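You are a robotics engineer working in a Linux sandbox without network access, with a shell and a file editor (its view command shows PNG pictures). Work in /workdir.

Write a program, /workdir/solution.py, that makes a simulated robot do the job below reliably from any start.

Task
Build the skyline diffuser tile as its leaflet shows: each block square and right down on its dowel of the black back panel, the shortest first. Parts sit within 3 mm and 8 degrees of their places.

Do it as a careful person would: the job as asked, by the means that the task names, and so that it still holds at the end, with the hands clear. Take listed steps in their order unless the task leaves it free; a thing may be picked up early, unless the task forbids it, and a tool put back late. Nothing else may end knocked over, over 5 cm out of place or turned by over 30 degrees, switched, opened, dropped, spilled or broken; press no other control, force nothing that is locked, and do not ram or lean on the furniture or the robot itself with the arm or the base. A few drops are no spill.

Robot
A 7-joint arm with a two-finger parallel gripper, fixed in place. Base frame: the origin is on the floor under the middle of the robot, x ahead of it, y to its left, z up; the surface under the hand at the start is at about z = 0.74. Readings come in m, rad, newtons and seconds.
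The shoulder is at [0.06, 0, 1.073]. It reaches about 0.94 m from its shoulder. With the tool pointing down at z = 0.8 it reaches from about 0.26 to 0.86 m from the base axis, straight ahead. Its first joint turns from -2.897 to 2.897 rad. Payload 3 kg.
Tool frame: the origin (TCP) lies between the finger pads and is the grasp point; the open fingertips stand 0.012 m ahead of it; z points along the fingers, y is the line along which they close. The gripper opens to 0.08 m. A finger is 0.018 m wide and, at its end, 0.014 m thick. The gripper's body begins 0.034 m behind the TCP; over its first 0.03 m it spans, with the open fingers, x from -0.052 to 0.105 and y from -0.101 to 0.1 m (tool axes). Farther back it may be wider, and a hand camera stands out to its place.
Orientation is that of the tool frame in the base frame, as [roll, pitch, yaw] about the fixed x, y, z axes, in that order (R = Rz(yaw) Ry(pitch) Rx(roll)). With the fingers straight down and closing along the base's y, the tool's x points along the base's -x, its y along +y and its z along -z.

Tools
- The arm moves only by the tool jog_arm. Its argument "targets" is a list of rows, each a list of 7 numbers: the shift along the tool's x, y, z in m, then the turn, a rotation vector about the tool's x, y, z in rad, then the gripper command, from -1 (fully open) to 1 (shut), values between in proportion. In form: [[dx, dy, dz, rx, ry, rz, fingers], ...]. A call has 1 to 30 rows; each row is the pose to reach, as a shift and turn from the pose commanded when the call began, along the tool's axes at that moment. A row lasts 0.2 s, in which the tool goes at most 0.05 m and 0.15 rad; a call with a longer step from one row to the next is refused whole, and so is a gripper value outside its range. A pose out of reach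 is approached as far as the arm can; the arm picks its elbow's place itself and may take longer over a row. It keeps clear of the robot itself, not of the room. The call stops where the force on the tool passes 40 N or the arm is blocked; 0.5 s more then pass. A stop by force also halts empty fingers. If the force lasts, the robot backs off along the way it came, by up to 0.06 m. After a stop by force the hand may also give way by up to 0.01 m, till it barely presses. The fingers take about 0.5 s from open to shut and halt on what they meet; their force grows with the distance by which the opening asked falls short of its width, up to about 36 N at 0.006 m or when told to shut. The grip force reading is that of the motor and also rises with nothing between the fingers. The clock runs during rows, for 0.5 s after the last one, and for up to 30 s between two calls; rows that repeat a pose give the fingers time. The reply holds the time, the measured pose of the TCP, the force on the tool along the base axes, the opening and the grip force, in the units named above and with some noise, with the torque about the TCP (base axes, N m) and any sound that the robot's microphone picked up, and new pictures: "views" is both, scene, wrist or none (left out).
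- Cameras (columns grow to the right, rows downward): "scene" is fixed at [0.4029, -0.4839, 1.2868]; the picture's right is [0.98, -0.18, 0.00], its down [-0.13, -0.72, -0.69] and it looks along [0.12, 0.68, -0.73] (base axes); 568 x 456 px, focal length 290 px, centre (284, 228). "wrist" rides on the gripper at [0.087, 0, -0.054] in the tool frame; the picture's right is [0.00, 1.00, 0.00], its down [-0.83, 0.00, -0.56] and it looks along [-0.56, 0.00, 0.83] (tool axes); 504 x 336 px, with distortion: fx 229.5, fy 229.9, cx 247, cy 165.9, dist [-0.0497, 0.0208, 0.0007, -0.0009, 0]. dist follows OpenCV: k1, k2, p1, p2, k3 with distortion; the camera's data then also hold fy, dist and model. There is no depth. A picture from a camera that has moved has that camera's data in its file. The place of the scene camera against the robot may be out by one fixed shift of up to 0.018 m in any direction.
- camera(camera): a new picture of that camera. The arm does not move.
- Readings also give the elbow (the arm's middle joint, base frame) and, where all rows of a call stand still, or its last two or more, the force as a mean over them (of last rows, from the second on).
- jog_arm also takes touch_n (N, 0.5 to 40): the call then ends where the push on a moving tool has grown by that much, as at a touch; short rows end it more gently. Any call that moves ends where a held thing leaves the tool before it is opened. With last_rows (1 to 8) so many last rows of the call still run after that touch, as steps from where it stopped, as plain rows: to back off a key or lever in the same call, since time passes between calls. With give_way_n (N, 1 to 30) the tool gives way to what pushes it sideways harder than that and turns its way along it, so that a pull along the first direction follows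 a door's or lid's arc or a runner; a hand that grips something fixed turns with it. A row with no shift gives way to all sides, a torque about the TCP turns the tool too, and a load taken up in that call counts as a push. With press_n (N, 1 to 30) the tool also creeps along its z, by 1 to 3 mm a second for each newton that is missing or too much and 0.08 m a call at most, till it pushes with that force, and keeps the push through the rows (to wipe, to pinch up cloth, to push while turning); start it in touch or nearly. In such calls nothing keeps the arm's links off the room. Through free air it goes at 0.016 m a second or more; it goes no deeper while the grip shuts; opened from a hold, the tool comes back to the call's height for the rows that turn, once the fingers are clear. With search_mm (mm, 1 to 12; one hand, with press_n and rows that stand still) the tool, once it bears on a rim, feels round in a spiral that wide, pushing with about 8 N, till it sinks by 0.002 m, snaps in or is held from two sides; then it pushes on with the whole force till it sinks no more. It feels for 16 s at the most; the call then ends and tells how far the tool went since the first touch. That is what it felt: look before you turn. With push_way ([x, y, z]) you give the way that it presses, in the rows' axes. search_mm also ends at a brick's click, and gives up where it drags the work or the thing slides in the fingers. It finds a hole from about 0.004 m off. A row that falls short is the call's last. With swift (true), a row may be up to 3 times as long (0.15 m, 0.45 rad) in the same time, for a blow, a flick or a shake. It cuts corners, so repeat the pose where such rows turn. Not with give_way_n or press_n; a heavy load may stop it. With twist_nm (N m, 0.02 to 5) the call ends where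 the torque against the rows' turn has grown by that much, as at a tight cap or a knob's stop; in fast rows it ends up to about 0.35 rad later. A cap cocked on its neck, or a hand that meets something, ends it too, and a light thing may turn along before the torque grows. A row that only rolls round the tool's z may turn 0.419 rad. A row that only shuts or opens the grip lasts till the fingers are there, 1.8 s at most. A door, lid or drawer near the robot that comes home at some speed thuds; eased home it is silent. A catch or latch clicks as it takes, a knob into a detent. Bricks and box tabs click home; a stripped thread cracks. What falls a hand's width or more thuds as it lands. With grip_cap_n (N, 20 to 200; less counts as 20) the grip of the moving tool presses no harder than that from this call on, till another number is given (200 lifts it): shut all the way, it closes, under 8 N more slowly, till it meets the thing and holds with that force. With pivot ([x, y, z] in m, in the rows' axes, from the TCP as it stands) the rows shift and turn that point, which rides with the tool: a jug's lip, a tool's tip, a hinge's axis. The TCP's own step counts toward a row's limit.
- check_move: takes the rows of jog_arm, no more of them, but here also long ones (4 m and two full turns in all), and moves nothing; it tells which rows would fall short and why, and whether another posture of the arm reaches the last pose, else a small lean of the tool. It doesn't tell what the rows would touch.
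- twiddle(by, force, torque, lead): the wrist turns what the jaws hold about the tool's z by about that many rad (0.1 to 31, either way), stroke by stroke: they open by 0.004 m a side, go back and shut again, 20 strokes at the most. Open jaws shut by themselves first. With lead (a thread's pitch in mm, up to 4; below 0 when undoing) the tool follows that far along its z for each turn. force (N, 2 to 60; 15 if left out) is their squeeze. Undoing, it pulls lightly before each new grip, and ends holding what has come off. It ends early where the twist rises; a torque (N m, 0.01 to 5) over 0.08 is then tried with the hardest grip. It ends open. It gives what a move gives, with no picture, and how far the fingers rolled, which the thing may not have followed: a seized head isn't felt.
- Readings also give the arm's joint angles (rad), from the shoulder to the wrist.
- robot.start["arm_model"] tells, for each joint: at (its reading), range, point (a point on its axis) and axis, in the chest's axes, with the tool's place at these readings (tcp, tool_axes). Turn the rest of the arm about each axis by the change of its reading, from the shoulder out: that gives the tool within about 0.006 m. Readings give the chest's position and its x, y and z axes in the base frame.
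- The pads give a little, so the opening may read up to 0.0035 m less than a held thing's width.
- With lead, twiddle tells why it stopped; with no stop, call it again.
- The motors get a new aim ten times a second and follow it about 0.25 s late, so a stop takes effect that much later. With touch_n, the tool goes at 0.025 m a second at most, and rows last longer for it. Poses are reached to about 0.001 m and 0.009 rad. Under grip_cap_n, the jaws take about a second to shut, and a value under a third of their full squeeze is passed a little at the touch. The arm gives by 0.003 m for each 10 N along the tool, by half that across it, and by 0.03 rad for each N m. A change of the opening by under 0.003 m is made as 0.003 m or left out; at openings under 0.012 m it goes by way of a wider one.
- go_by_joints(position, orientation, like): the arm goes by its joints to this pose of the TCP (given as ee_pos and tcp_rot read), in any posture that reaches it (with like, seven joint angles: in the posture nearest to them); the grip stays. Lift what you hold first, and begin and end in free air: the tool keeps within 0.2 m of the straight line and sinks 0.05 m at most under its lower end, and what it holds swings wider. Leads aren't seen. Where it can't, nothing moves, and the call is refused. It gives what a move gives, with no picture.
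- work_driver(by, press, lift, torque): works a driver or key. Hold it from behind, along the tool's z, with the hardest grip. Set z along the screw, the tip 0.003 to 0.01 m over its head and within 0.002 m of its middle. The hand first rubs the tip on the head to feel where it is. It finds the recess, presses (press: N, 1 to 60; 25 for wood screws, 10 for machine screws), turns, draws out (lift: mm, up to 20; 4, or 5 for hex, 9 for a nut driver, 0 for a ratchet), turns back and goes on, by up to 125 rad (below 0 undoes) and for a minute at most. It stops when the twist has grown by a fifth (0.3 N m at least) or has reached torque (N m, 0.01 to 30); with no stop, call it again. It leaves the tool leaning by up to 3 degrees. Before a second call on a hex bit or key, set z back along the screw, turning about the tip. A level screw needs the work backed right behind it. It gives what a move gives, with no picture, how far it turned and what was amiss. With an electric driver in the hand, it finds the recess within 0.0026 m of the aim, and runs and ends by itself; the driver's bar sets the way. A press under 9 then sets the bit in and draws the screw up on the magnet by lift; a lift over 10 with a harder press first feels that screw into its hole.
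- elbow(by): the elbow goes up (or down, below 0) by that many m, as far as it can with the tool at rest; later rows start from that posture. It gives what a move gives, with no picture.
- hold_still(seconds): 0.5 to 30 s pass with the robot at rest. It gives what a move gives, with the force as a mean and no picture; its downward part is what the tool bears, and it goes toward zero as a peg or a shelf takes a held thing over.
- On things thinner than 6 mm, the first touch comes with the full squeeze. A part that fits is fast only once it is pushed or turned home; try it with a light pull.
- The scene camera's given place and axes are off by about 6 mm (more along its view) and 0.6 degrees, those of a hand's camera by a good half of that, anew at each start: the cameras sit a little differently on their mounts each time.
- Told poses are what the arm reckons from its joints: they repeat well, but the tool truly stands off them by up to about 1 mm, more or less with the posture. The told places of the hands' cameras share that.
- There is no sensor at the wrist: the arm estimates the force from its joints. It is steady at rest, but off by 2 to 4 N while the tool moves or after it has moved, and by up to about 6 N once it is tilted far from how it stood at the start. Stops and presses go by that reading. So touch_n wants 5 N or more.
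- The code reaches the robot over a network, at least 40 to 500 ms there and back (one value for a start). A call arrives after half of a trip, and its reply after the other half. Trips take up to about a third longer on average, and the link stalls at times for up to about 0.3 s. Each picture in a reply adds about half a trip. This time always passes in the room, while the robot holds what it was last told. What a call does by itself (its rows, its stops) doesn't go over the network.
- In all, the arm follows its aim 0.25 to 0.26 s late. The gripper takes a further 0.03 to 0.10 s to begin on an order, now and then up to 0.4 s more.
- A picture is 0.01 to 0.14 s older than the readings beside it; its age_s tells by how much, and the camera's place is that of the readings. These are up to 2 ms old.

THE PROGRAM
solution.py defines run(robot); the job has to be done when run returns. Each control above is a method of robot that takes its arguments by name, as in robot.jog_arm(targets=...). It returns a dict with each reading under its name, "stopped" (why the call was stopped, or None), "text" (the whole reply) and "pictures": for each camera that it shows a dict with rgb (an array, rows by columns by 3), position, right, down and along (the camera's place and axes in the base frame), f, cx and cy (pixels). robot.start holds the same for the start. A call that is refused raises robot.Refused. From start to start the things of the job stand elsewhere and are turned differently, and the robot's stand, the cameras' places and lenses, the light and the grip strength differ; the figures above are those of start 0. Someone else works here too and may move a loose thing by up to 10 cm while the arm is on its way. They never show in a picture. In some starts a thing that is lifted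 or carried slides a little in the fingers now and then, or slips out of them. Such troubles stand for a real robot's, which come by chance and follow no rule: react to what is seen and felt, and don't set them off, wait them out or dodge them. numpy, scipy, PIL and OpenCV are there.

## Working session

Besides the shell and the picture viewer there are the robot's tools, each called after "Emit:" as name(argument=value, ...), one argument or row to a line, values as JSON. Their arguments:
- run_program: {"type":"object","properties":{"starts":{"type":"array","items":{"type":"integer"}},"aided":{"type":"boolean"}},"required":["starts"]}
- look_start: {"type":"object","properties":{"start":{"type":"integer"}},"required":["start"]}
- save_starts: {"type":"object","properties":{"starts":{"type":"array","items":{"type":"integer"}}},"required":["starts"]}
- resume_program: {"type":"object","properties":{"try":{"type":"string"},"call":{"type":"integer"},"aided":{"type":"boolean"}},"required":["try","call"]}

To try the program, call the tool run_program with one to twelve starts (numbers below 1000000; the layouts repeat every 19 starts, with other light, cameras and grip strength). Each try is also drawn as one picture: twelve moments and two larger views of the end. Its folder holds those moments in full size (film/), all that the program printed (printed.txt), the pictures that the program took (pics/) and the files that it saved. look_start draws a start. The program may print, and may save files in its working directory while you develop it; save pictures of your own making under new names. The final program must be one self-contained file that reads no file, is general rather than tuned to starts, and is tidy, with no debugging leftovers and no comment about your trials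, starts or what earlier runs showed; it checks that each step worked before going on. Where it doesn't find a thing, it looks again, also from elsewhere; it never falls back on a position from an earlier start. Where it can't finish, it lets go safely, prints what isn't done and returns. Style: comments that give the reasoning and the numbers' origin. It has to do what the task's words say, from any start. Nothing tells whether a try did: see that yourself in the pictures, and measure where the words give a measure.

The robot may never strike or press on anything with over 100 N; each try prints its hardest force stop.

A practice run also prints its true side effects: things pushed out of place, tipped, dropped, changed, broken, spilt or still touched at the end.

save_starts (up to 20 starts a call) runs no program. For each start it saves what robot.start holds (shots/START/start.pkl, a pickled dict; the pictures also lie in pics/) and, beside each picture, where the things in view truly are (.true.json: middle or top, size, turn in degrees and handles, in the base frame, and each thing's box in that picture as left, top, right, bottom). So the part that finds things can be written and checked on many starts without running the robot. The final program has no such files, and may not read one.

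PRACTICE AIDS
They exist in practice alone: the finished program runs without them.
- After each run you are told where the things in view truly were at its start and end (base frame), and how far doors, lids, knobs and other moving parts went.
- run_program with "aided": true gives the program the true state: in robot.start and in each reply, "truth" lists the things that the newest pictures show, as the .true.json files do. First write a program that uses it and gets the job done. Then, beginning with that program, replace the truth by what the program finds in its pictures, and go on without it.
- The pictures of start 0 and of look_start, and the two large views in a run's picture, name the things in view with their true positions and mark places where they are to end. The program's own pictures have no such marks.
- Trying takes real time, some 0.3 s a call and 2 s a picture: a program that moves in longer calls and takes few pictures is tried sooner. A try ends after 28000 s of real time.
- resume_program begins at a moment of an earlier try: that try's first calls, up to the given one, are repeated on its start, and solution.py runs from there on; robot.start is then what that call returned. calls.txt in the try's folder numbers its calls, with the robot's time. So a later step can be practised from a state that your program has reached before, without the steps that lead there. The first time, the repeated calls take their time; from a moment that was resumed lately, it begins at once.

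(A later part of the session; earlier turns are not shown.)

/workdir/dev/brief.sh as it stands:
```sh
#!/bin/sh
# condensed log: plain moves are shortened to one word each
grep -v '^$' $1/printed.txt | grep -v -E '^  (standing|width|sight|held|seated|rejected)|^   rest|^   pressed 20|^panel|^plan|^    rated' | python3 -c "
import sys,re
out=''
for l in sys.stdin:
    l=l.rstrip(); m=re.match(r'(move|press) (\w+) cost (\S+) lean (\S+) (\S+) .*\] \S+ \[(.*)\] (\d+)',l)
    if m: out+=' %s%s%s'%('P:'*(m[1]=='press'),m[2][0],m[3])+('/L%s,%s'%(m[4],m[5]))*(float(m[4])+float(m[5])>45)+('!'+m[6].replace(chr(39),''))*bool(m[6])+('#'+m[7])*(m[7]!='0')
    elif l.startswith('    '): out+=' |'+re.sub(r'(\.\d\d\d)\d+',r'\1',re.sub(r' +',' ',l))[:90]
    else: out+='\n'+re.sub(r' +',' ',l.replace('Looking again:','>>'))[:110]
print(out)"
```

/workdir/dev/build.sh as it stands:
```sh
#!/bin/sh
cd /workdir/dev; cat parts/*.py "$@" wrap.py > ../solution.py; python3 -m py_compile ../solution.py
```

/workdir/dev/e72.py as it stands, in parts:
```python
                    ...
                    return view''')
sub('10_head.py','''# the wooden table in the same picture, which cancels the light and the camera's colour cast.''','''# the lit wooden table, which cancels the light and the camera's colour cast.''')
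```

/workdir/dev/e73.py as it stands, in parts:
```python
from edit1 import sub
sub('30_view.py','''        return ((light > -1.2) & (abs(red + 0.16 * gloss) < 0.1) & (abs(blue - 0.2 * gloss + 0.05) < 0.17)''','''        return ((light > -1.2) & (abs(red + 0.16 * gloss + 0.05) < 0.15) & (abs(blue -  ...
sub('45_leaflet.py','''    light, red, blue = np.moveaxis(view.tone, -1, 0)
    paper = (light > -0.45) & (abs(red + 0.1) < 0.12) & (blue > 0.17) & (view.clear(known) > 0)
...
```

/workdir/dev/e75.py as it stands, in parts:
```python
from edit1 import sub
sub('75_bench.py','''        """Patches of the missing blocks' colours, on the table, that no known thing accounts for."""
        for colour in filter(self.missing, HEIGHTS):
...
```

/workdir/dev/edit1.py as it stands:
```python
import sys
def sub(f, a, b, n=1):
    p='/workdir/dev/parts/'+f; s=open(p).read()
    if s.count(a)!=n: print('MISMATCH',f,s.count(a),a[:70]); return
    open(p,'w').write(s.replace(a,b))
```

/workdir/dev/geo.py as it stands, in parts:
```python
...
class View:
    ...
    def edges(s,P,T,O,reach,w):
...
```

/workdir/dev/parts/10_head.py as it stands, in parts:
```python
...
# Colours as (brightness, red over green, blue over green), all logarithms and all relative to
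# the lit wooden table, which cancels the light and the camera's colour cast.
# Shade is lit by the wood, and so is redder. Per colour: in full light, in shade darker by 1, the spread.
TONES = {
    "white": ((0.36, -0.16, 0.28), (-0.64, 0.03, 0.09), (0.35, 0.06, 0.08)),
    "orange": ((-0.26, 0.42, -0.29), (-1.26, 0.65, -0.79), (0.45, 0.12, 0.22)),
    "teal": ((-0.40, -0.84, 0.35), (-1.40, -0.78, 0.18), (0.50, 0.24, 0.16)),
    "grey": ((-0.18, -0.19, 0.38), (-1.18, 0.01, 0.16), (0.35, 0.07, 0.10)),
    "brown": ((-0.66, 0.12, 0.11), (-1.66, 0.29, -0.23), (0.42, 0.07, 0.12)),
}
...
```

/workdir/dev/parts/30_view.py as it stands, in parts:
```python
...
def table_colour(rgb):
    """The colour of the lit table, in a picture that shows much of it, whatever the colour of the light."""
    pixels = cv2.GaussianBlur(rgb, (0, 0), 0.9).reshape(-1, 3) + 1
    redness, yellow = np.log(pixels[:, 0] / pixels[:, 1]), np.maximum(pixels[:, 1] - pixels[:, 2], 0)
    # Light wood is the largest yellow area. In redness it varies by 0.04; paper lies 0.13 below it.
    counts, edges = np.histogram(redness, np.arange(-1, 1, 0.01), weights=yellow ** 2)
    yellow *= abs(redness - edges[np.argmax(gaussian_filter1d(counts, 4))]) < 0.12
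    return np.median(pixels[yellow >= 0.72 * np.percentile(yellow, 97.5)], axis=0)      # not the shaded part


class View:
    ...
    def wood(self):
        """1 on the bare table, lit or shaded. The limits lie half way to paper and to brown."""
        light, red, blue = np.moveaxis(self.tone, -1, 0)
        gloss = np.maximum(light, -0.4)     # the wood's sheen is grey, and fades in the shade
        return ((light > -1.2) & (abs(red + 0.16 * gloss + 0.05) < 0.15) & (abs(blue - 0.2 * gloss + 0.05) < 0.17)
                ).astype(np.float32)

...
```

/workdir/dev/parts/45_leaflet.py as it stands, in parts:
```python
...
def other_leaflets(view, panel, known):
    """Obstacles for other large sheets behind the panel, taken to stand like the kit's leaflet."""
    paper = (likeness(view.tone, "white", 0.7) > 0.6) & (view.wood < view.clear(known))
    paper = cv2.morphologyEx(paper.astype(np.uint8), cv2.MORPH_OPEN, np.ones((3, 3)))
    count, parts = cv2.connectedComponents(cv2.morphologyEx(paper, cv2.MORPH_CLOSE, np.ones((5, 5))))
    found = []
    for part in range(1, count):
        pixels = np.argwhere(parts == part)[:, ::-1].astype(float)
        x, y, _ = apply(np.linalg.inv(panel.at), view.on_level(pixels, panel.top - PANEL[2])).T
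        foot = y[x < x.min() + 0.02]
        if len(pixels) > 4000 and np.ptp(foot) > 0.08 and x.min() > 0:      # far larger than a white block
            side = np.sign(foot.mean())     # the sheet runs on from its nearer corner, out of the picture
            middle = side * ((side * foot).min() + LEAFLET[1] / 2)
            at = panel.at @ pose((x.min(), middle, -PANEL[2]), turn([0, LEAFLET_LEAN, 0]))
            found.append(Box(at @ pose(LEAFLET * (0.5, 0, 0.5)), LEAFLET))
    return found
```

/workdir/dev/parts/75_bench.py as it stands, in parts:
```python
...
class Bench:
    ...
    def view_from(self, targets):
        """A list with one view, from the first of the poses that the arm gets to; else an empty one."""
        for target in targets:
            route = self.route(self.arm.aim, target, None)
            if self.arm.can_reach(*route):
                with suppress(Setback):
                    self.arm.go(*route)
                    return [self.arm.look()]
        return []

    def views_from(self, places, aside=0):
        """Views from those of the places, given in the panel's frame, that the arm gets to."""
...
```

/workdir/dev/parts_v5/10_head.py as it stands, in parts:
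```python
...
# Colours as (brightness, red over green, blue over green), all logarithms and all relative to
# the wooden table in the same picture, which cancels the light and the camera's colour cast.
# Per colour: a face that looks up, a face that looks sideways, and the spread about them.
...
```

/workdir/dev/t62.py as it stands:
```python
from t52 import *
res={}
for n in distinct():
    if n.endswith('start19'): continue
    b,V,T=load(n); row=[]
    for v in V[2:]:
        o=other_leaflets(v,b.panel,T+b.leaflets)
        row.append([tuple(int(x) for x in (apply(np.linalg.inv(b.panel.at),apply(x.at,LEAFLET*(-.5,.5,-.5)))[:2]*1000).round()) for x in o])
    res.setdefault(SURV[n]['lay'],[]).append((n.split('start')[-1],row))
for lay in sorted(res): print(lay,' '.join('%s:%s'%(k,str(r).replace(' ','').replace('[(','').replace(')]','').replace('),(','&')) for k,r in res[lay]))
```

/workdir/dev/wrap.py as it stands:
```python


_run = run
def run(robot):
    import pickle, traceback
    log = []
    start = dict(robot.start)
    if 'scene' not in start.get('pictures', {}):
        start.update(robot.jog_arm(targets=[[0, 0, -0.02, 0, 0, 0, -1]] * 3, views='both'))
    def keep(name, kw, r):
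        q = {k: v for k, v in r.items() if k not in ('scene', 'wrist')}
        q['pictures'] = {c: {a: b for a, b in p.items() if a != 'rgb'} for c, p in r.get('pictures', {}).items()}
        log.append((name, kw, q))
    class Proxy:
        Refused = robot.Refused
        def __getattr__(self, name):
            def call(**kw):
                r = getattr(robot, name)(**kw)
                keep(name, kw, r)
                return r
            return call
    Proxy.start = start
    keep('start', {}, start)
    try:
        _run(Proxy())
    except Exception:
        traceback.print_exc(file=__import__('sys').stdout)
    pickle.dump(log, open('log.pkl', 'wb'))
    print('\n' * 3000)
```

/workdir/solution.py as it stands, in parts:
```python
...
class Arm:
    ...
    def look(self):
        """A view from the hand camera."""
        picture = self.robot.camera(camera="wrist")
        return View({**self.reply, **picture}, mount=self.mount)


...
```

```bash
cd /workdir/dev; export OMP_NUM_THREADS=1 OPENBLAS_NUM_THREADS=1; cat > e76.py <<'E'
from edit1 import sub
sub('30_view.py','''    yellow *= abs(redness - edges[np.argmax(gaussian_filter1d(counts, 4))]) < 0.12
    return np.median(pixels[yellow >= 0.72 * np.percentile(yellow, 97.5)], axis=0)      # not the shaded part
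''','''    yellow *= abs(redness - edges[np.argmax(gaussian_filter1d(counts, 4))]) < 0.08
    return np.median(pixels[yellow >= 0.4 * np.percentile(yellow, 97.5)], axis=0)       # without dark woods
''')
sub('30_view.py','The colour of the lit table, in','The colour of the table, in')
sub('30_view.py','''(abs(red + 0.16 * gloss + 0.05) < 0.15) & (abs(blue - 0.2 * gloss + 0.05) < 0.17)''','''(abs(red + 0.16 * gloss + 0.04) < 0.15) & (abs(blue - 0.17 * gloss + 0.06) < 0.18)''')
sub('10_head.py','the lit wooden table','the wooden table')
sub('45_leaflet.py','cv2.MORPH_OPEN, np.ones((3, 3))','cv2.MORPH_OPEN, np.ones((5, 5))')
sub('45_leaflet.py','cv2.MORPH_CLOSE, np.ones((5, 5))','cv2.MORPH_CLOSE, np.ones((9, 9))')
E
python3 e76.py; python3 t52.py 2>/dev/null; python3 t54.py | head -5;  python3 t62.py | sed -E 's/:\[[^ ]*,([-0-9]+,[-0-9]+)\]/:\1/g' | cut -c1-150
```

```text
white lit 0.38 -0.15 0.27 drift 0.18 -0.18 sd [0.034 0.038] p99 [0.11 0.12] top shade [-0.14 -0.09  0.02  0.19  0.32] side [0.44 0.56 0.83 1.18 1.37]
orange lit -0.24 0.43 -0.29 drift 0.22 -0.50 sd [0.034 0.077] p99 [0.1  0.21] top shade [-0.21 -0.13  0.02  0.23  0.53] side [0.43 0.54 0.8  1.23 1.32]
teal lit -0.37 -0.83 0.34 drift 0.04 -0.16 sd [0.063 0.039] p99 [0.16 0.11] top shade [-0.29 -0.16  0.04  0.34  0.46] side [0.43 0.52 0.75 1.22 1.45]
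grey lit -0.17 -0.18 0.37 drift 0.19 -0.21 sd [0.042 0.056] p99 [0.1  0.13] top shade [-0.23 -0.15  0.02  0.36  0.51] side [0.27 0.37 0.62 1.08 1.21]
brown lit -0.65 0.13 0.09 drift 0.15 -0.32 sd [0.031 0.06 ] p99 [0.09 0.17] top shade [-0.34 -0.22  0.04  0.51  0.69] side [0.17 0.26 0.55 0.93 1.19]
0 1007:144,-346
1 1008:145,-353 20:145,-352 1:144,-353
2 2:143,-343 1009:144,-345 40:145,-345 21:144,-345
3 3:142,-346 1010:142,-345 41:143,-345 22:142,-346
4 4:142,-346 1011:141,-343 42:143,-346 23:144,-344
5 2000:144,-346 1012:145,-345
6 2001:144,-345 1013:144,-345
7 2002:145,-344 7:144,-345 1014:144,-344 45:144,-345 26:144,-346
8 2003:145,-347 1015:145,-344
9 2004:145,-345 9:144,-344 1016:144,-346 47:144,-345 28:144,-345
10 2005:145,-350 10:143,-350 1017:143,-350
11 2006:144,-345 1018:143,-346
12 2007:144,-345 12:144,-345 1019:144,-344 50:144,-345 31:143,-345
13 2008:146,-347 1020:143,-345
14 2009:145,-354 1021:144,-356
15 2010:144,-347 15:145,-345 1022:145,-351
16 2011:143,-345 16:145,-346
17 17:143,-345
18 18:145,-346 56:146,-347 37:144,-346
```

```bash
cd /workdir/dev; export OMP_NUM_THREADS=1 OPENBLAS_NUM_THREADS=1; cat > e77.py <<'E'
from edit1 import sub
sub('10_head.py','((0.36, -0.16, 0.28), (-0.64, 0.03, 0.09),','((0.38, -0.15, 0.27), (-0.62, 0.03, 0.09),')
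sub('10_head.py','((-0.26, 0.42, -0.29), (-1.26, 0.65, -0.79),','((-0.24, 0.43, -0.29), (-1.24, 0.65, -0.79),')
sub('10_head.py','((-0.40, -0.84, 0.35), (-1.40, -0.78, 0.18),','((-0.37, -0.83, 0.34), (-1.37, -0.79, 0.18),')
sub('10_head.py','((-0.18, -0.19, 0.38), (-1.18, 0.01, 0.16),','((-0.17, -0.18, 0.37), (-1.17, 0.01, 0.16),')
sub('10_head.py','((-0.66, 0.12, 0.11), (-1.66, 0.29, -0.23),','((-0.65, 0.13, 0.09), (-1.65, 0.28, -0.23),')
E
python3 e77.py; (python3 t65.py 0 >/tmp/o0 & python3 t65.py 1 >/tmp/o1; wait); head -1 /tmp/o0 | sed 's/[0-9]*://g'; cat /tmp/o0 /tmp/o1 | tail -n +2 | grep -v "panel True plan True blocks 10 10 \[\[14.\.0, -3[45]"
```

```text
0.37 0.48 0.32 0.40 0.33 0.32 0.43 0.33 0.46 0.37 0.42 0.42 0.47 0.45 0.43 0.42 0.39 0.40 0.33 0.37 0.40 0.42 0.32 0.35 0.43 0.44 0.40 0.38 0.40 0.45 0.42 0.40 0.36 0.44 0.34 0.46 0.42 0.38
2007 [1.36 1.09 0.85] panel True plan True blocks 7 7 []
1010 [0.69 0.86 1.1 ] panel True plan True blocks 10 10 [[144.0, -370.0]]
```

```bash
cd /workdir/dev; for s in 2000 2001 2002 2003 2004 2005 2006 2008 2009 2010 2011; do echo "== $s"; ./brief.sh ../runs/024_start$s | cut -c1-330; done
```

```text
== 2000
 w5.7
 slid? [-3.3, 0.8, 1.2, -1.6, -29.9, 1.0] share 0.98 w6.7 o1.5 o3.8 t0.5 t0.5 g1.1 g4.1 b0.6 b0.9
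10 of 10 blocks are on their dowels.
== 2001
 w3.9 w4.2 o1.2 o4.3 t0.5 t2.1 g1.0 g1.6 b0.6 b0.9
10 of 10 blocks are on their dowels.
== 2002
 w5.2
>> the white block is not where it was.
 examine white [0.339 0.504 0.754] 4 | tumbled 0.54 | holes None 0.020 | found white [0.339 0.503 0.754 ] [-0. 0. 1.] 0.58 w19.7!brown b2.8
 examine brown [0.218 0.587 0.784] 4 | tumbled 0.45 | holes None 0.027 | found brown [0.217 0.585 0.784 ] [-0. 0. 1.] 0.56 w3.0 w30.1/L30,30!teal t4.2
 examine teal [0.488 0.257 0.769] 4 | holes None 0.042 | found teal [0.486 0.255 0.769 ] [-0. 0. 1.] 0.77 w14.1/L30,30 o1.3 o3.9 t0.8 t1.4 g1.0 g4.1 b0.6
 slid? [-0.1, -0.9, 0.5, 1.0, -7.6, -1.8] share 0.98 b3.1
10 of 10 blocks are on their dowels.
== 2003
 w8.8 w28.7!grey g5.8
 examine grey [ 0.379 -0.245 0.777] 4 | holes None 0.014 | found grey [ 0.379 -0.245 0.776] [-0. 0. 1.] 0.61 w12.7 o1.6 o3.3 t0.7 t2.9
 slid? [0.7, 0.1, 1.2, -2.1, -5.1, 0.4] share 0.98 g1.0 g1.1 b0.6 b2.6
10 of 10 blocks are on their dowels.
== 2004
 w5.8
>> the white block is not where it was.
 examine white [0.28 0.478 0.754] 4 | tumbled 0.53 | holes None 0.017 | found white [0.279 0.478 0.754 ] [-0. 0. 1.] 0.57 w8.2 w7.5 o1.8
 slid? [0.3, -0.7, 0.7, -0.9, -3.1, -0.5] share 1.00 o2.4 t0.4 t2.9 g0.9 g1.6 b0.6 b0.6
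10 of 10 blocks are on their dowels.
== 2005
 w4.5 w6.1
>> the block slipped out of the fingers.
 examine white [0.596 0.228 0.754] 4 | holes None 0.013 | found white [0.595 0.227 0.754 ] [0. 0. 1.] 0.66 w5.6 o1.9 o2.9 t0.4 t1.5 g1.2 g2.4 b1.5 b1.8
10 of 10 blocks are on their dowels.
== 2006
 w9.6 w6.3 o3.5 o13.8 t0.5
>> the block slipped out of the fingers.
 examine teal [0.662 0.224 0.769] 4 | holes None 0.028 | found teal [0.661 0.223 0.769 ] [-0. 0. 1.] 0.86 t1.3 t2.0 g1.6 g2.1 b0.5 b0.6
10 of 10 blocks are on their dowels.
== 2008
 w3.4 w4.4 o1.0 o2.4
>> the block slipped out of the fingers.
 examine orange [0.283 0.409 0.762] 4 | holes 0.985 0.167 | found orange [0.283 0.408 0.76 ] [-0.82 0.57 -0. ] 0.69 o23.7/L30,43!grey g5.1
 examine grey [0.419 0.258 0.776] 4 | holes None 0.022 | found grey [0.418 0.257 0.776] [-0. 0. 1.] 0.66 o7.7/L30,43
 examine orange [0.538 0.347 0.764] 4 | holes None 0.028 | found orange [0.540 0.343 0.761] [-0. -0. 1.] 0.67 o1.2 t0.8 t0.7 g0.7 g1.1 b0.5 b0.6
10 of 10 blocks are on their dowels.
== 2009
 w3.1 w18.9!teal t5.9
 examine teal [0.604 0.18 0.769] 4 | holes None 0.038 | found teal [0.605 0.178 0.769 ] [-0. 0. 1.] 0.85 w3.5 o2.1 P:o0.0 o2.3 t0.5
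>> the block slipped out of the fingers.
 examine teal [0.451 0.156 0.769] 4 | holes 0.781 0.018 | found teal [0.455 0.147 0.76 ] [-0.69 0.72 -0. ] 0.67 t9.3/L30,46
 examine teal [0.455 0.18 0.772] 4 | holes None 0.017 | found teal [0.458 0.178 0.769 ] [ 0. -0. 1.] 0.66 t1.9 t0.8 g1.0
>> the block slipped out of the fingers.
 unwound [ 0.7 -0.5 0.1 2.4 0. 1.2 0.1]
 examine grey [0.328 0.486 0.76 ] 4 | tumbled 0.05
 examine grey [0.616 0.417 0.76 ] 4 | tumbled 0.49 | holes 0.487 None | found grey [0.632 0.428 0.76 ] [0.79 0.61 0. ] 0.52 g10.1
 examine grey [0.635 0.18 0.76 ] 4 | tumbled 0.5 | holes 0.021 0.139 | found grey [0.633 0.181 0.76 ] [ 0.89 -0.45 0. ] 0.54 g8.1/L40,39
>> the block slipped out of the fingers.
 examine grey [0.538 0.644 0.777] 2 | tumbled 0.03
 examine grey [0.328 0.486 0.76 ] 4 | tumbled 0.05
 examine grey [0.406 0.45 0.76 ] 4 | tumbled 0.01
 examine grey [0.616 0.189 0.76 ] 4 | tumbled 0.55 | holes 0.027 0.161 | found grey [0.638 0.180 0.76 ] [ 0.89 -0.45 0.01] 0.55 g9.0/L29,49
 examine grey [0.635 0.18 0.778] 4 | holes None 0.019 | found grey [0.642 0.176 0.776] [-0. 0. 1.] 0.63 g1.0 g3.8 b0.6 b0.9
10 of 10 blocks are on their dowels.
== 2010
 w3.9 w6.0 o1.5 o2.5 t2.2 t5.0 g1.8 g2.5 b0.7 b2.0
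10 of 10 blocks are on their dowels.
== 2011
 w5.6 w5.2 o1.3 o1.8 t0.8 t1.9 g1.6 g4.5 b0.6 b0.6
10 of 10 blocks are on their dowels.
```

```bash
cd /workdir/dev; cat parts/80_job.py
```

```text
# ------------------------------------------------------------------------------ the job

class Builder:
    """Takes the blocks and sets them on their dowels."""

    def __init__(self, robot):
        self.arm = Arm(robot)
        self.bench = Bench(self.arm)
        self.tried = []             # the tool's poses at both ends of the move in hand
        self.failed = []            # the same, of moves that went wrong
        self.dead_ends = []         # places where no grip could take a block
        self.repairs = dict.fromkeys(SLOTS, 0)

    # --- Choosing

    def plan(self, tasks, pinned=()):
        """The move to make now: for the first of the tasks that can be done, or to make room for that one.

        pinned: loose blocks that have to be worked round, as they wait for this move or cannot be shifted.
        """
        for task in tasks:
            stuck = list(pinned)
            while len(stuck) < 4 and (move := self.choose(task, stuck)):
                if not move.in_way:
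                    return move
                # The tallest block in the way is set aside first, clear of the hand and the wrist.
                block = max(move.in_way, key=lambda other: other.top)
                avoid = [apply(tool, (0, 0, -back)) for tool in move.ends for back in (0, 0.08, 0.16)]
                if first := self.plan(self.ways_to_shift(block, avoid), stuck + [move.block]):
                    return first
                stuck.append(block)
        return None

    def choose(self, task, pinned):
        """The cheapest move for the task that the arm can make."""
        moves = [move for block in task.blocks for move in Planner(self.bench, block, task.slot, pinned).moves(task)]
        moves = sorted(moves, key=lambda move: move.cost)[:1500]
        for move in moves:      # what went wrong before is tried another way, if there is one
            for tool, other in itertools.product(move.ends, self.failed):
                move.cost += 2 * np.all(abs(difference(tool, other)) < [0.02] * 3 + [0.25] * 3)
        moves.sort(key=lambda move: move.cost)
        # The costs know the arm's reach only roughly, so the robot is asked; 40 questions at most.
        for _ in range(40):
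            if not moves:
                break
            move = moves.pop(0)
            take, put = move.ends
            above, held = shifted(take, UP * APPROACH), move.block.moved_to(np.linalg.inv(move.grip))
            if self.arm.can_reach(above, take, *([put] if task.pressing else self.bench.route(take, put, held))):
                print("press" if task.pressing else "move", move.block.colour, "cost %.1f lean %.0f %.0f twist %.0f %.0f" % (move.cost, np.degrees(np.arccos(min(1, -take[2, 2]))), np.degrees(np.arccos(min(1, -put[2, 2]))), np.degrees(twist(take)), np.degrees(twist(put))), move.grip[:3, 3].round(3), move.opening, [b.colour for b in move.in_way], _)  #D
                return move
            end = int(self.arm.can_reach(above, take))      # which end is at fault
            moves = [other for other in moves if abs(other.ends[end] - move.ends[end]).max() > 0.005]
        return None

    def place_costs(self, block, places, avoid=()):
        """Of places on the table for the block: they should be bare, roomy and well within reach."""
        bench = self.bench
        room = np.min([box.distance(places) for box in bench.fixed()[1:] + bench.loose if box is not block]
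                      + [np.linalg.norm((places - point)[:, :2], axis=1) - 0.075 for point in avoid], axis=0)
        bare = bench.is_bare(places[:, None] + lattice(*[np.linspace(-0.1, 0.1, 11)] * 2, [0])).mean(1)
        reach = np.linalg.norm((places - SHOULDER)[:, :2], axis=1)
        # The hand spans 0.1 m each way; the arm is nimblest from 0.4 to 0.65 m out.
        cost = 30 * np.maximum(0.13 - room, 0) + 20 * (1 - bare) + 20 * np.maximum(abs(reach - 0.525) - 0.125, 0)
        return cost, room

    def free_places(self, block, avoid=()):
        """A few free places on the table, with their costs; not far from the block, but off the points to avoid."""
        places = self.bench.whole_grid[::10, ::10].reshape(-1, 3)
        footprint = lattice(*[np.linspace(-0.06, 0.06, 9)] * 2, [0])        # of the open fingers, any way round
        places = places[self.bench.is_bare(places[:, None] + footprint).all(1)]
        cost, room = self.place_costs(block, places, avoid)
        cost += 3 * np.linalg.norm(places - block.centre, axis=1)
        chosen = []
        for k in np.argsort(cost):
            if room[k] > 0.06 and all(np.linalg.norm(places[k] - other) > 0.08 for other, _ in chosen):
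                chosen.append((places[k], cost[k]))
        return chosen[:4]

    def table_goals(self, block, lying=False, avoid=()):
        """Poses, with costs, in which the block can be let go to stand, or lie, on a free part of the table.

        A quarter turn is about all that the hand can give it so close to the table. So a fallen block may
        also be set on an edge, two fifths of the way to its tipping point, and do the rest by itself.
        """
        tipping = np.arctan2(SIDE, block.size[2])
        rest, spare = (np.pi / 2, np.pi / 2 - tipping) if lying else (0, tipping)
        shorts = [0] if self.bench.stands(block) else [0, 0.4 * spare]
        rests = [(pose(axes=turn([0, rest + short, 0])) @ quarter, 1.5 * (short > 0))
                 for short in shorts for quarter in QUARTER_TURNS]
        rests = [(shifted(at, UP * block.moved_to(at).top), extra) for at, extra in rests]
        sites = [(pose(place, turn((azimuth(place) + yaw) * UP)), cost)
                 for place, cost in self.free_places(block, avoid) for yaw in np.arange(8) * np.pi / 4]
        if lying:       # it is laid where it is easy to stand up next
            later = Planner(self.bench, block).costs_to_stand_up([site @ rests[0][0] for site, _ in sites])
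            sites = [(site, cost + more) for (site, cost), more in zip(sites, later)]
        return [(site @ at, cost + extra) for site, cost in sites for at, extra in rests]

    def drag_goals(self, block, avoid):
        """Poses, with costs, to which the block can be slid."""
        bench = self.bench
        pulls = 0.07 * compass(12)      # enough to make room for a finger and for the hand's lean
        costs, _ = self.place_costs(block, (block.centre + pulls) * (1, 1, 0) + UP * bench.table, avoid)
        others = [box for box in bench.fixed()[1:] + bench.loose if box is not block]
        goals = []
        for pull, cost in zip(pulls, costs):
            passed = np.array([pose(share * pull) for share in (0.3, 0.6, 1)])
            blocked = clearances(passed, [block], others).min(1) < -0.002       # it may touch something now
            again = sum(np.linalg.norm(block.centre + pull - place) < 0.05 for place in self.dead_ends)
            goals.append((shifted(block.at, pull), cost + 3 * blocked.sum() + 4 * again))
        return goals

    def ways_to_shift(self, block, avoid=()):
        """Tasks that stand a block on a free part of the table, or lead up to that; the most direct first."""
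        yield Task(self.carry, [block], self.table_goals(block, False, avoid))
        if not self.bench.stands(block):        # one upside down, or hemmed in, is first laid elsewhere
            yield Task(self.carry, [block], self.table_goals(block, True, [*avoid, block.centre]))
        yield Task(self.drag, [block], self.drag_goals(block, avoid), pressing=True)

    def ways_to_fill(self, slot, blocks):
        """Tasks that set one of the blocks into the slot; or, if no one grip suits both ends, shift it first."""
        seated = self.bench.panel.seated(slot, blocks[0].colour)
        yield Task(self.fill, blocks, [(seated.at @ quarter, 0) for quarter in QUARTER_TURNS], slot)
        for block in blocks:
            yield from self.ways_to_shift(block)

    def way_to_mend(self, slot):
        """The task of turning a block square on its dowel; or, if it is square, of pressing it down."""
        block = self.bench.placed[slot]
        turned = wrap(heading(block.axes[:, 0]) - self.bench.panel.yaw, np.pi / 2)
        goals = [(nudged(block.at, np.r_[0, 0, 0, -turned * UP]), 0)]
        if abs(turned) > SQUARE:
            return Task(self.square_up, [block], goals, slot)
        return Task(self.press_down, [block], goals, slot, pressing=True)

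    # --- Taking

    def sight(self, block):
        """Measures the block that the hand is going for; someone may have moved it meanwhile."""
        bench = self.bench
        views = [self.arm.look()]
        leeway = [0.003, 0.003, 0, 0, 0, 0.05]      # it stays on what it rests on
        fitted, share = fit_block(views, bench.screens(views, block), block, leeway, (6, 4, 2, 1.5))
        print("  sight", (difference(block.at, fitted.at) * 1000).round(1)[[0, 1, 2, 5]], "share %.2f" % share)  #D
        if share < 0.35:        # the bare table offers an edge by chance at a fifth of the points
            bench.forget(block)
            raise Setback(f"the {block.colour} block is not where it was")
        block.at = fitted.at
        if any(bench.is_gone(views, other) for other in bench.loose
               if other is not block and other.distance(block.centre) < 0.2):
            raise Setback("a block near the hand has been moved")

    def take(self, move):
        """Goes down round the block in two steps, with a look before each, and grips it."""
        arm, bench, block = self.arm, self.bench, move.block
        take, _ = move.ends
        out = unit(UP - take[:3, 1] * take[2, 1])       # upwards, but along the pads
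        over = block.top - take[2, 3] + FINGERTIP + 0.015       # the fingertips 15 mm over its top
        arm.set_fingers(move.opening)
        bench.travel(shifted(take, out * over + UP * (APPROACH - over)))
        for height in (over, 0):
            self.sight(block)
            target = shifted(block.at @ move.grip, out * height)
            arm.glide(pose(arm.tool[:3, 3], target[:3, :3]))
            if not arm.feel(target[:3, 3] - arm.tool[:3, 3], step=0.04):
                raise Setback("the hand touched something on its way down")
        self.sight(block)
        arm.set_fingers(0)
        print("  width %.4f" % arm.reply["width"], arm.reply["grasp_force"])  #D
        bench.forget(block)
        # The pads give, so the opening reads up to 3.5 mm less than the block's width.
        if not SIDE - 0.005 < arm.reply["width"] < SIDE + 0.002:
            raise Setback(f"the fingers did not close on the {block.colour} block")
        arm.holding = True
        # The pads centre the block and square it up; along them it stays where it was seen.
        planned, seen = np.linalg.inv(move.grip), np.linalg.inv(arm.tool) @ block.at
        bench.held = block.moved_to(nudged(planned, difference(planned, seen) * (1, 0, 1, 0, 1, 0)))

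    @property
    def in_hand(self):
        """The held block, with its pose in the base frame."""
        return self.bench.held.moved_to(self.arm.tool @ self.bench.held.at)

    def measure_held(self):
        """Finds how the block sits in the hand now."""
        fitted = fit_held(self.arm.look(), self.in_hand)
        self.bench.held = fitted.moved_to(np.linalg.inv(self.arm.tool) @ fitted.at)

    # --- Setting down

    def tool_for(self, at):
        """The tool's pose that brings the held block to a pose."""
        return at @ np.linalg.inv(self.bench.held.at)

    def hand_fits(self, goal, slot=None):
        """Whether the hand has room to bring the block to the goal, as it sits in the fingers now."""
        obstacles = self.bench.fixed(but=slot) + self.bench.loose
        return clearances(self.tool_for(goal)[None], hand_parts(RELEASE), obstacles).min() > 0

    def foot_height(self):
        """Of the held block's lower face, over the panel."""
        block = self.in_hand
        return apply(block.at, -UP * block.size[2] / 2)[2] - self.bench.panel.top

    def stages(self, slot, margin):
        """(height, sideways offset) at which to pass each neighbour's top, and then the dowel's.

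        The gaps are only 1 mm. So the block keeps away from the neighbour whose top comes next;
        along those that it has passed already it can slide.
        """
        bench = self.bench
        towards = {}
        for other, block in bench.placed.items():
            step = np.array([other[0] - slot[0], slot[1] - other[1], 0])
            if abs(step).max() == 1:
                towards[block.size[2]] = towards.get(block.size[2], 0) + step
        return [(height, -margin * bench.panel.at[:3, :3] @ np.sign(towards[height]))
                for height in sorted(towards, reverse=True)] + [(DOWEL[2], np.zeros(3))]

    def lower(self, slot, goal, aside, margin):
        """Lowers the block past its neighbours and onto its dowel, until it meets something."""
        arm = self.arm
        stages = self.stages(slot, margin)
        height, offset = stages[0]
        for above in (0.02, 0.013, 0.006):
            # Joint friction differs with the direction, so the aim is corrected on the way down.
            at = offset + aside + UP * (height + above)
            arm.glide(self.tool_for(shifted(goal, at)))
        for height, offset in stages:
            path = np.array([offset + aside + UP * (height + above) for above in (0.004, -0.005)])
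            # The arm is springy: a block can be held up by 3 mm before the force tells.
            if not arm.feel(path - at) or self.foot_height() > path[-1, 2] + 0.003:
                return
            at = path[-1]
        arm.feel(-at - UP * 0.012)      # aimed below the panel, so that it ends at a touch

    def press_home(self, height):
        """Presses harder and harder until height() says that the block is down: dowels may be tight."""
        for force in (20, 30, 38):      # the robot stops by itself at 40
            self.arm.feel(-UP * (max(height(), 0) + 0.025), force)      # the arm gives 3 mm for each 10 N
            print("   pressed", force, round(height() * 1000, 1))  #D
            if height() < SEATED:
                return True
        return False

    def insert(self, slot, goal):
        """Sets the held block on its dowel and presses it right down."""
        arm, bench = self.arm, self.bench
        hover = self.stages(slot, 0)[0][0] + 0.025
        bench.travel(self.tool_for(shifted(goal, UP * hover)))
        # The hole's chamfer catches the dowel from about 3 mm off; further tries ring that area.
        for attempt, aside in enumerate(np.r_[np.zeros((2, 3)), 0.0025 * compass(6)]):
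            self.measure_held()
            if not self.hand_fits(goal, slot):
                raise Setback("the block has slid too far in the fingers")
            self.lower(slot, goal, aside, 0.003 if attempt else 0.0015)     # a wider berth after a miss
            print("   rest", ((apply(arm.tool @ bench.held.at, -UP * bench.held.size[2] / 2) - bench.panel.foot(slot)) * 1000).round(1), (difference(goal, arm.tool @ self.bench.held.at)[3:] * 1000).round(0))  #D
            if self.foot_height() < DOWEL[2] - 0.004:       # higher up it stands on the dowel's tip
                self.press_home(self.foot_height)
                if self.foot_height() < DOWEL[2] / 2:
                    return
            arm.rise(max(hover - self.foot_height(), 0))
        raise Setback("the block does not go onto its dowel")

    def let_go(self):
        """Opens the fingers and lifts them off the block."""
        self.bench.held = None
        self.arm.set_fingers(RELEASE)
        self.arm.rise(0.06)

    def sink(self):
        """Lowers the held block onto what is below. If it pivots between the pads, no touch may be felt."""
        self.arm.feel(-UP * (self.in_hand.corners[:, 2].min() - self.bench.table + 0.012))

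    def set_down(self, goal):
        """Sets the held block on the table."""
        self.bench.travel(self.tool_for(shifted(goal, UP * 0.03)))
        self.measure_held()
        if self.hand_fits(goal):
            self.arm.glide(self.tool_for(shifted(goal, UP * 0.012)))
        self.sink()
        block = self.in_hand
        self.let_go()
        self.find_again(block)

    def put_away(self):
        """Sets the held block on the table as its grip allows: standing, lying, or else just as it hangs."""
        arm, bench, block = self.arm, self.bench, self.in_hand
        lowest = np.r_[block.centre[:2], block.corners[:, 2].min()]
        goals = (self.table_goals(block) + [(at, cost + 3) for at, cost in self.table_goals(block, lying=True)]
                 + [(shifted(block.at, place - lowest), cost + 6) for place, cost in self.free_places(block)])
        poses, costs = np.array([at for at, _ in goals]).reshape(-1, 4, 4), [cost for _, cost in goals]
        rated, in_way = Planner(bench, block).rate(poses, np.linalg.inv(bench.held.at), RELEASE)
        for k in [k for k in np.argsort(rated + costs) if rated[k] < np.inf and not in_way[k].any()][:20]:
            if arm.can_reach(*bench.route(arm.aim, self.tool_for(poses[k]), bench.held)):
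                print("  put away", poses[k][:3, 3].round(3), poses[k][:3, 2].round(2), round(rated[k] + costs[k], 1))  #D
                return self.set_down(poses[k])

    def find_again(self, block):
        """Checks how a block has come to rest after it was let go."""
        missing = self.bench.missing(block.colour)
        self.bench.examine(block.colour, block.centre)
        if self.bench.missing(block.colour) >= missing:
            raise Setback(f"the {block.colour} block is not seen where it was left")

    def check_placed(self, slot):
        """Checks from close by how a block sits on its dowel."""
        seen = self.bench.measure_placed([self.arm.look()], slot)
        if seen is False:
            raise Setback("the block is not seen on its dowel")
        if seen and self.bench.misfit(slot, self.bench.placed[slot])[1] < SEATED:
            self.bench.down.add(slot)

    # --- The actions

    def fill(self, move):
        """Sets a block into its slot."""
        slot = move.task.slot
        self.take(move)
        self.insert(slot, move.goal)
        self.bench.placed[slot] = self.bench.panel.seated(slot, move.block.colour)
        self.let_go()
        self.check_placed(slot)

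    def carry(self, move):
        """Brings a block to another place on the table."""
        self.take(move)
        self.set_down(move.goal)

    def square_up(self, move):
        """Turns a block on its dowel."""
        self.take(move)
        with suppress(Setback):     # the picture will tell how far it has turned
            self.arm.glide(self.tool_for(move.goal))
        self.let_go()
        self.check_placed(move.task.slot)

    def reach_over(self, move):
        """Brings the shut fingers over the block that they are to press on."""
        self.bench.travel(shifted(move.ends[0], UP * APPROACH))
        self.sight(move.block)
        self.arm.set_fingers(0)
        self.arm.glide(shifted(move.ends[0], UP * 0.02))

    def press_down(self, move):
        """Presses a block right down on its dowel with the fingertips."""
        arm, bench, slot = self.arm, self.bench, move.task.slot
        self.reach_over(move)
        seated = (bench.panel.seated(slot, move.block.colour).at @ move.grip)[2, 3]
        if self.press_home(lambda: arm.tool[2, 3] - seated):
            bench.down.add(slot)
        arm.rise(0.06)
        arm.set_fingers(RELEASE)
        self.check_placed(slot)

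    def drag(self, move):
        """Draws a block that no grip can take towards the open, with the fingertips on its top."""
        arm, block = self.arm, move.block
        self.dead_ends.append(block.centre)
        self.reach_over(move)
        arm.feel(-UP * 0.04)
        arm.jog(way(arm.aim, shifted(arm.aim, move.goal[:3, 3] - block.centre), 0.008, 0.1),
                press_n=TOUCH, push_way=(-arm.aim[2, :3]).tolist())
        arm.aim = arm.tool
        arm.rise(0.06)
        arm.set_fingers(OPENINGS[0])
        self.bench.forget(block)
        self.find_again(block.moved_to(move.goal))

    # --- The order of the work

    def free_the_hand(self):
        """Leaves the hand empty and above the blocks, whatever it was doing."""
        arm, bench = self.arm, self.bench
        for remedy in (self.put_away, arm.unwind, self.put_away, self.sink):
            if arm.holding:
                with suppress(Setback, arm.robot.Refused):
                    remedy()
        if bench.held:
            bench.forget(self.in_hand)
        bench.held = None
        if arm.opening == 0:        # open by 6 mm a side from whatever the fingers have met
            arm.set_fingers(float(np.clip(arm.reply["width"] + 0.012, OPENINGS[1], FULLY_OPEN)))
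        with suppress(Setback):
            arm.rise(max(bench.table + 0.13 - arm.aim[2, 3], 0))

    def do(self, tasks, blocks):
        """Makes one move towards one of the tasks, which are about these blocks."""
        move = self.plan(tasks)
        if move is None:
            for block in blocks:        # they may have been seen wrongly
                self.bench.forget(block)
            raise Setback(f"no way was found to get at the {blocks[0].colour} block")
        self.tried = move.ends
        move.task.action(move)
        self.tried = []

    def step(self):
        """Does the next thing that needs doing. Returns False if nothing does."""
        bench = self.bench
        fallen = sorted((block for block in bench.loose if not bench.stands(block)), key=lambda block: -block.top)
        faulty = [slot for slot in bench.placed if bench.faulty(slot) and self.repairs[slot] < 4]
        empty = [slot for slot in SLOTS if slot not in bench.placed]
        if fallen:      # these first, the uppermost first: one may lie across the dowels or on another
            self.do((task for block in fallen for task in self.ways_to_shift(block)), fallen)
        elif faulty:
            self.repairs[faulty[0]] += 1
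            self.do([self.way_to_mend(faulty[0])], [bench.placed[faulty[0]]])
        elif empty:
            slot = min(empty, key=lambda slot: HEIGHTS[bench.plan[slot]])       # the shortest first
            blocks = [block for block in bench.loose if block.colour == bench.plan[slot]]
            if blocks:
                self.do(self.ways_to_fill(slot, blocks), blocks)
            else:
                bench.hunt(bench.plan[slot])
        return bool(fallen or faulty or empty)

    def build(self):
        """Works step by step until a last look at the tile shows nothing left to do."""
        bench = self.bench
        bench.survey()
        most = idle = 0
        while idle < PATIENCE:
            most, idle = max(most, len(bench.placed)), 0 if len(bench.placed) > most else idle + 1
            try:
                if not self.step():
                    bench.inspect_tile()
                    if not self.step():
                        return
            except (Setback, self.arm.robot.Refused) as setback:
                print(f"Looking again: {setback}.")
                self.failed += self.tried
                self.tried = []
                self.free_the_hand()
                bench.search()
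        raise GiveUp("many tries in a row have brought no progress")

    def report(self):
        """Prints what is not done."""
        bench = self.bench
        if not bench.plan:
            print("Not done: no block has been placed.")
        for (row, column), colour in bench.plan.items():
            place = f"place {column + 1} from the left in the {('front', 'back')[row]} row"
            if (row, column) not in bench.placed:
                print(f"Not done: the {colour} block is missing from {place}.")
            elif bench.faulty((row, column)):
                print(f"Not done: the {colour} block in {place} may not be square and right down.")
        print(f"{len(bench.placed)} of {len(SLOTS)} blocks are on their dowels.")


def run(robot):
    """Builds the tile; if that cannot be done, lets go safely and says what is left."""
    builder = Builder(robot)
    try:
        builder.build()
    except (GiveUp, Setback, robot.Refused) as reason:
        print(f"Stopping: {reason}.")
        with suppress(robot.Refused):
            builder.free_the_hand()
    builder.report()
```

```bash
cd /workdir/dev; cat > e78.py <<'E'
from edit1 import sub
sub('75_bench.py','''                    return [self.arm.look()]
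        return []
''','''                    return [self.arm.look()]
                break       # what was in the way of this pose would be in that of the next, too
        return []
''')
sub('75_bench.py','from the first of the poses that the arm gets to; else an empty one.','from the first of the poses that the arm can reach; else an empty one.')
E
python3 e78.py; ./build.sh; python3 -c "import ast;ast.parse(open('/workdir/solution.py').read())"; cp -r parts parts_v6
```

```text
(no output)
```

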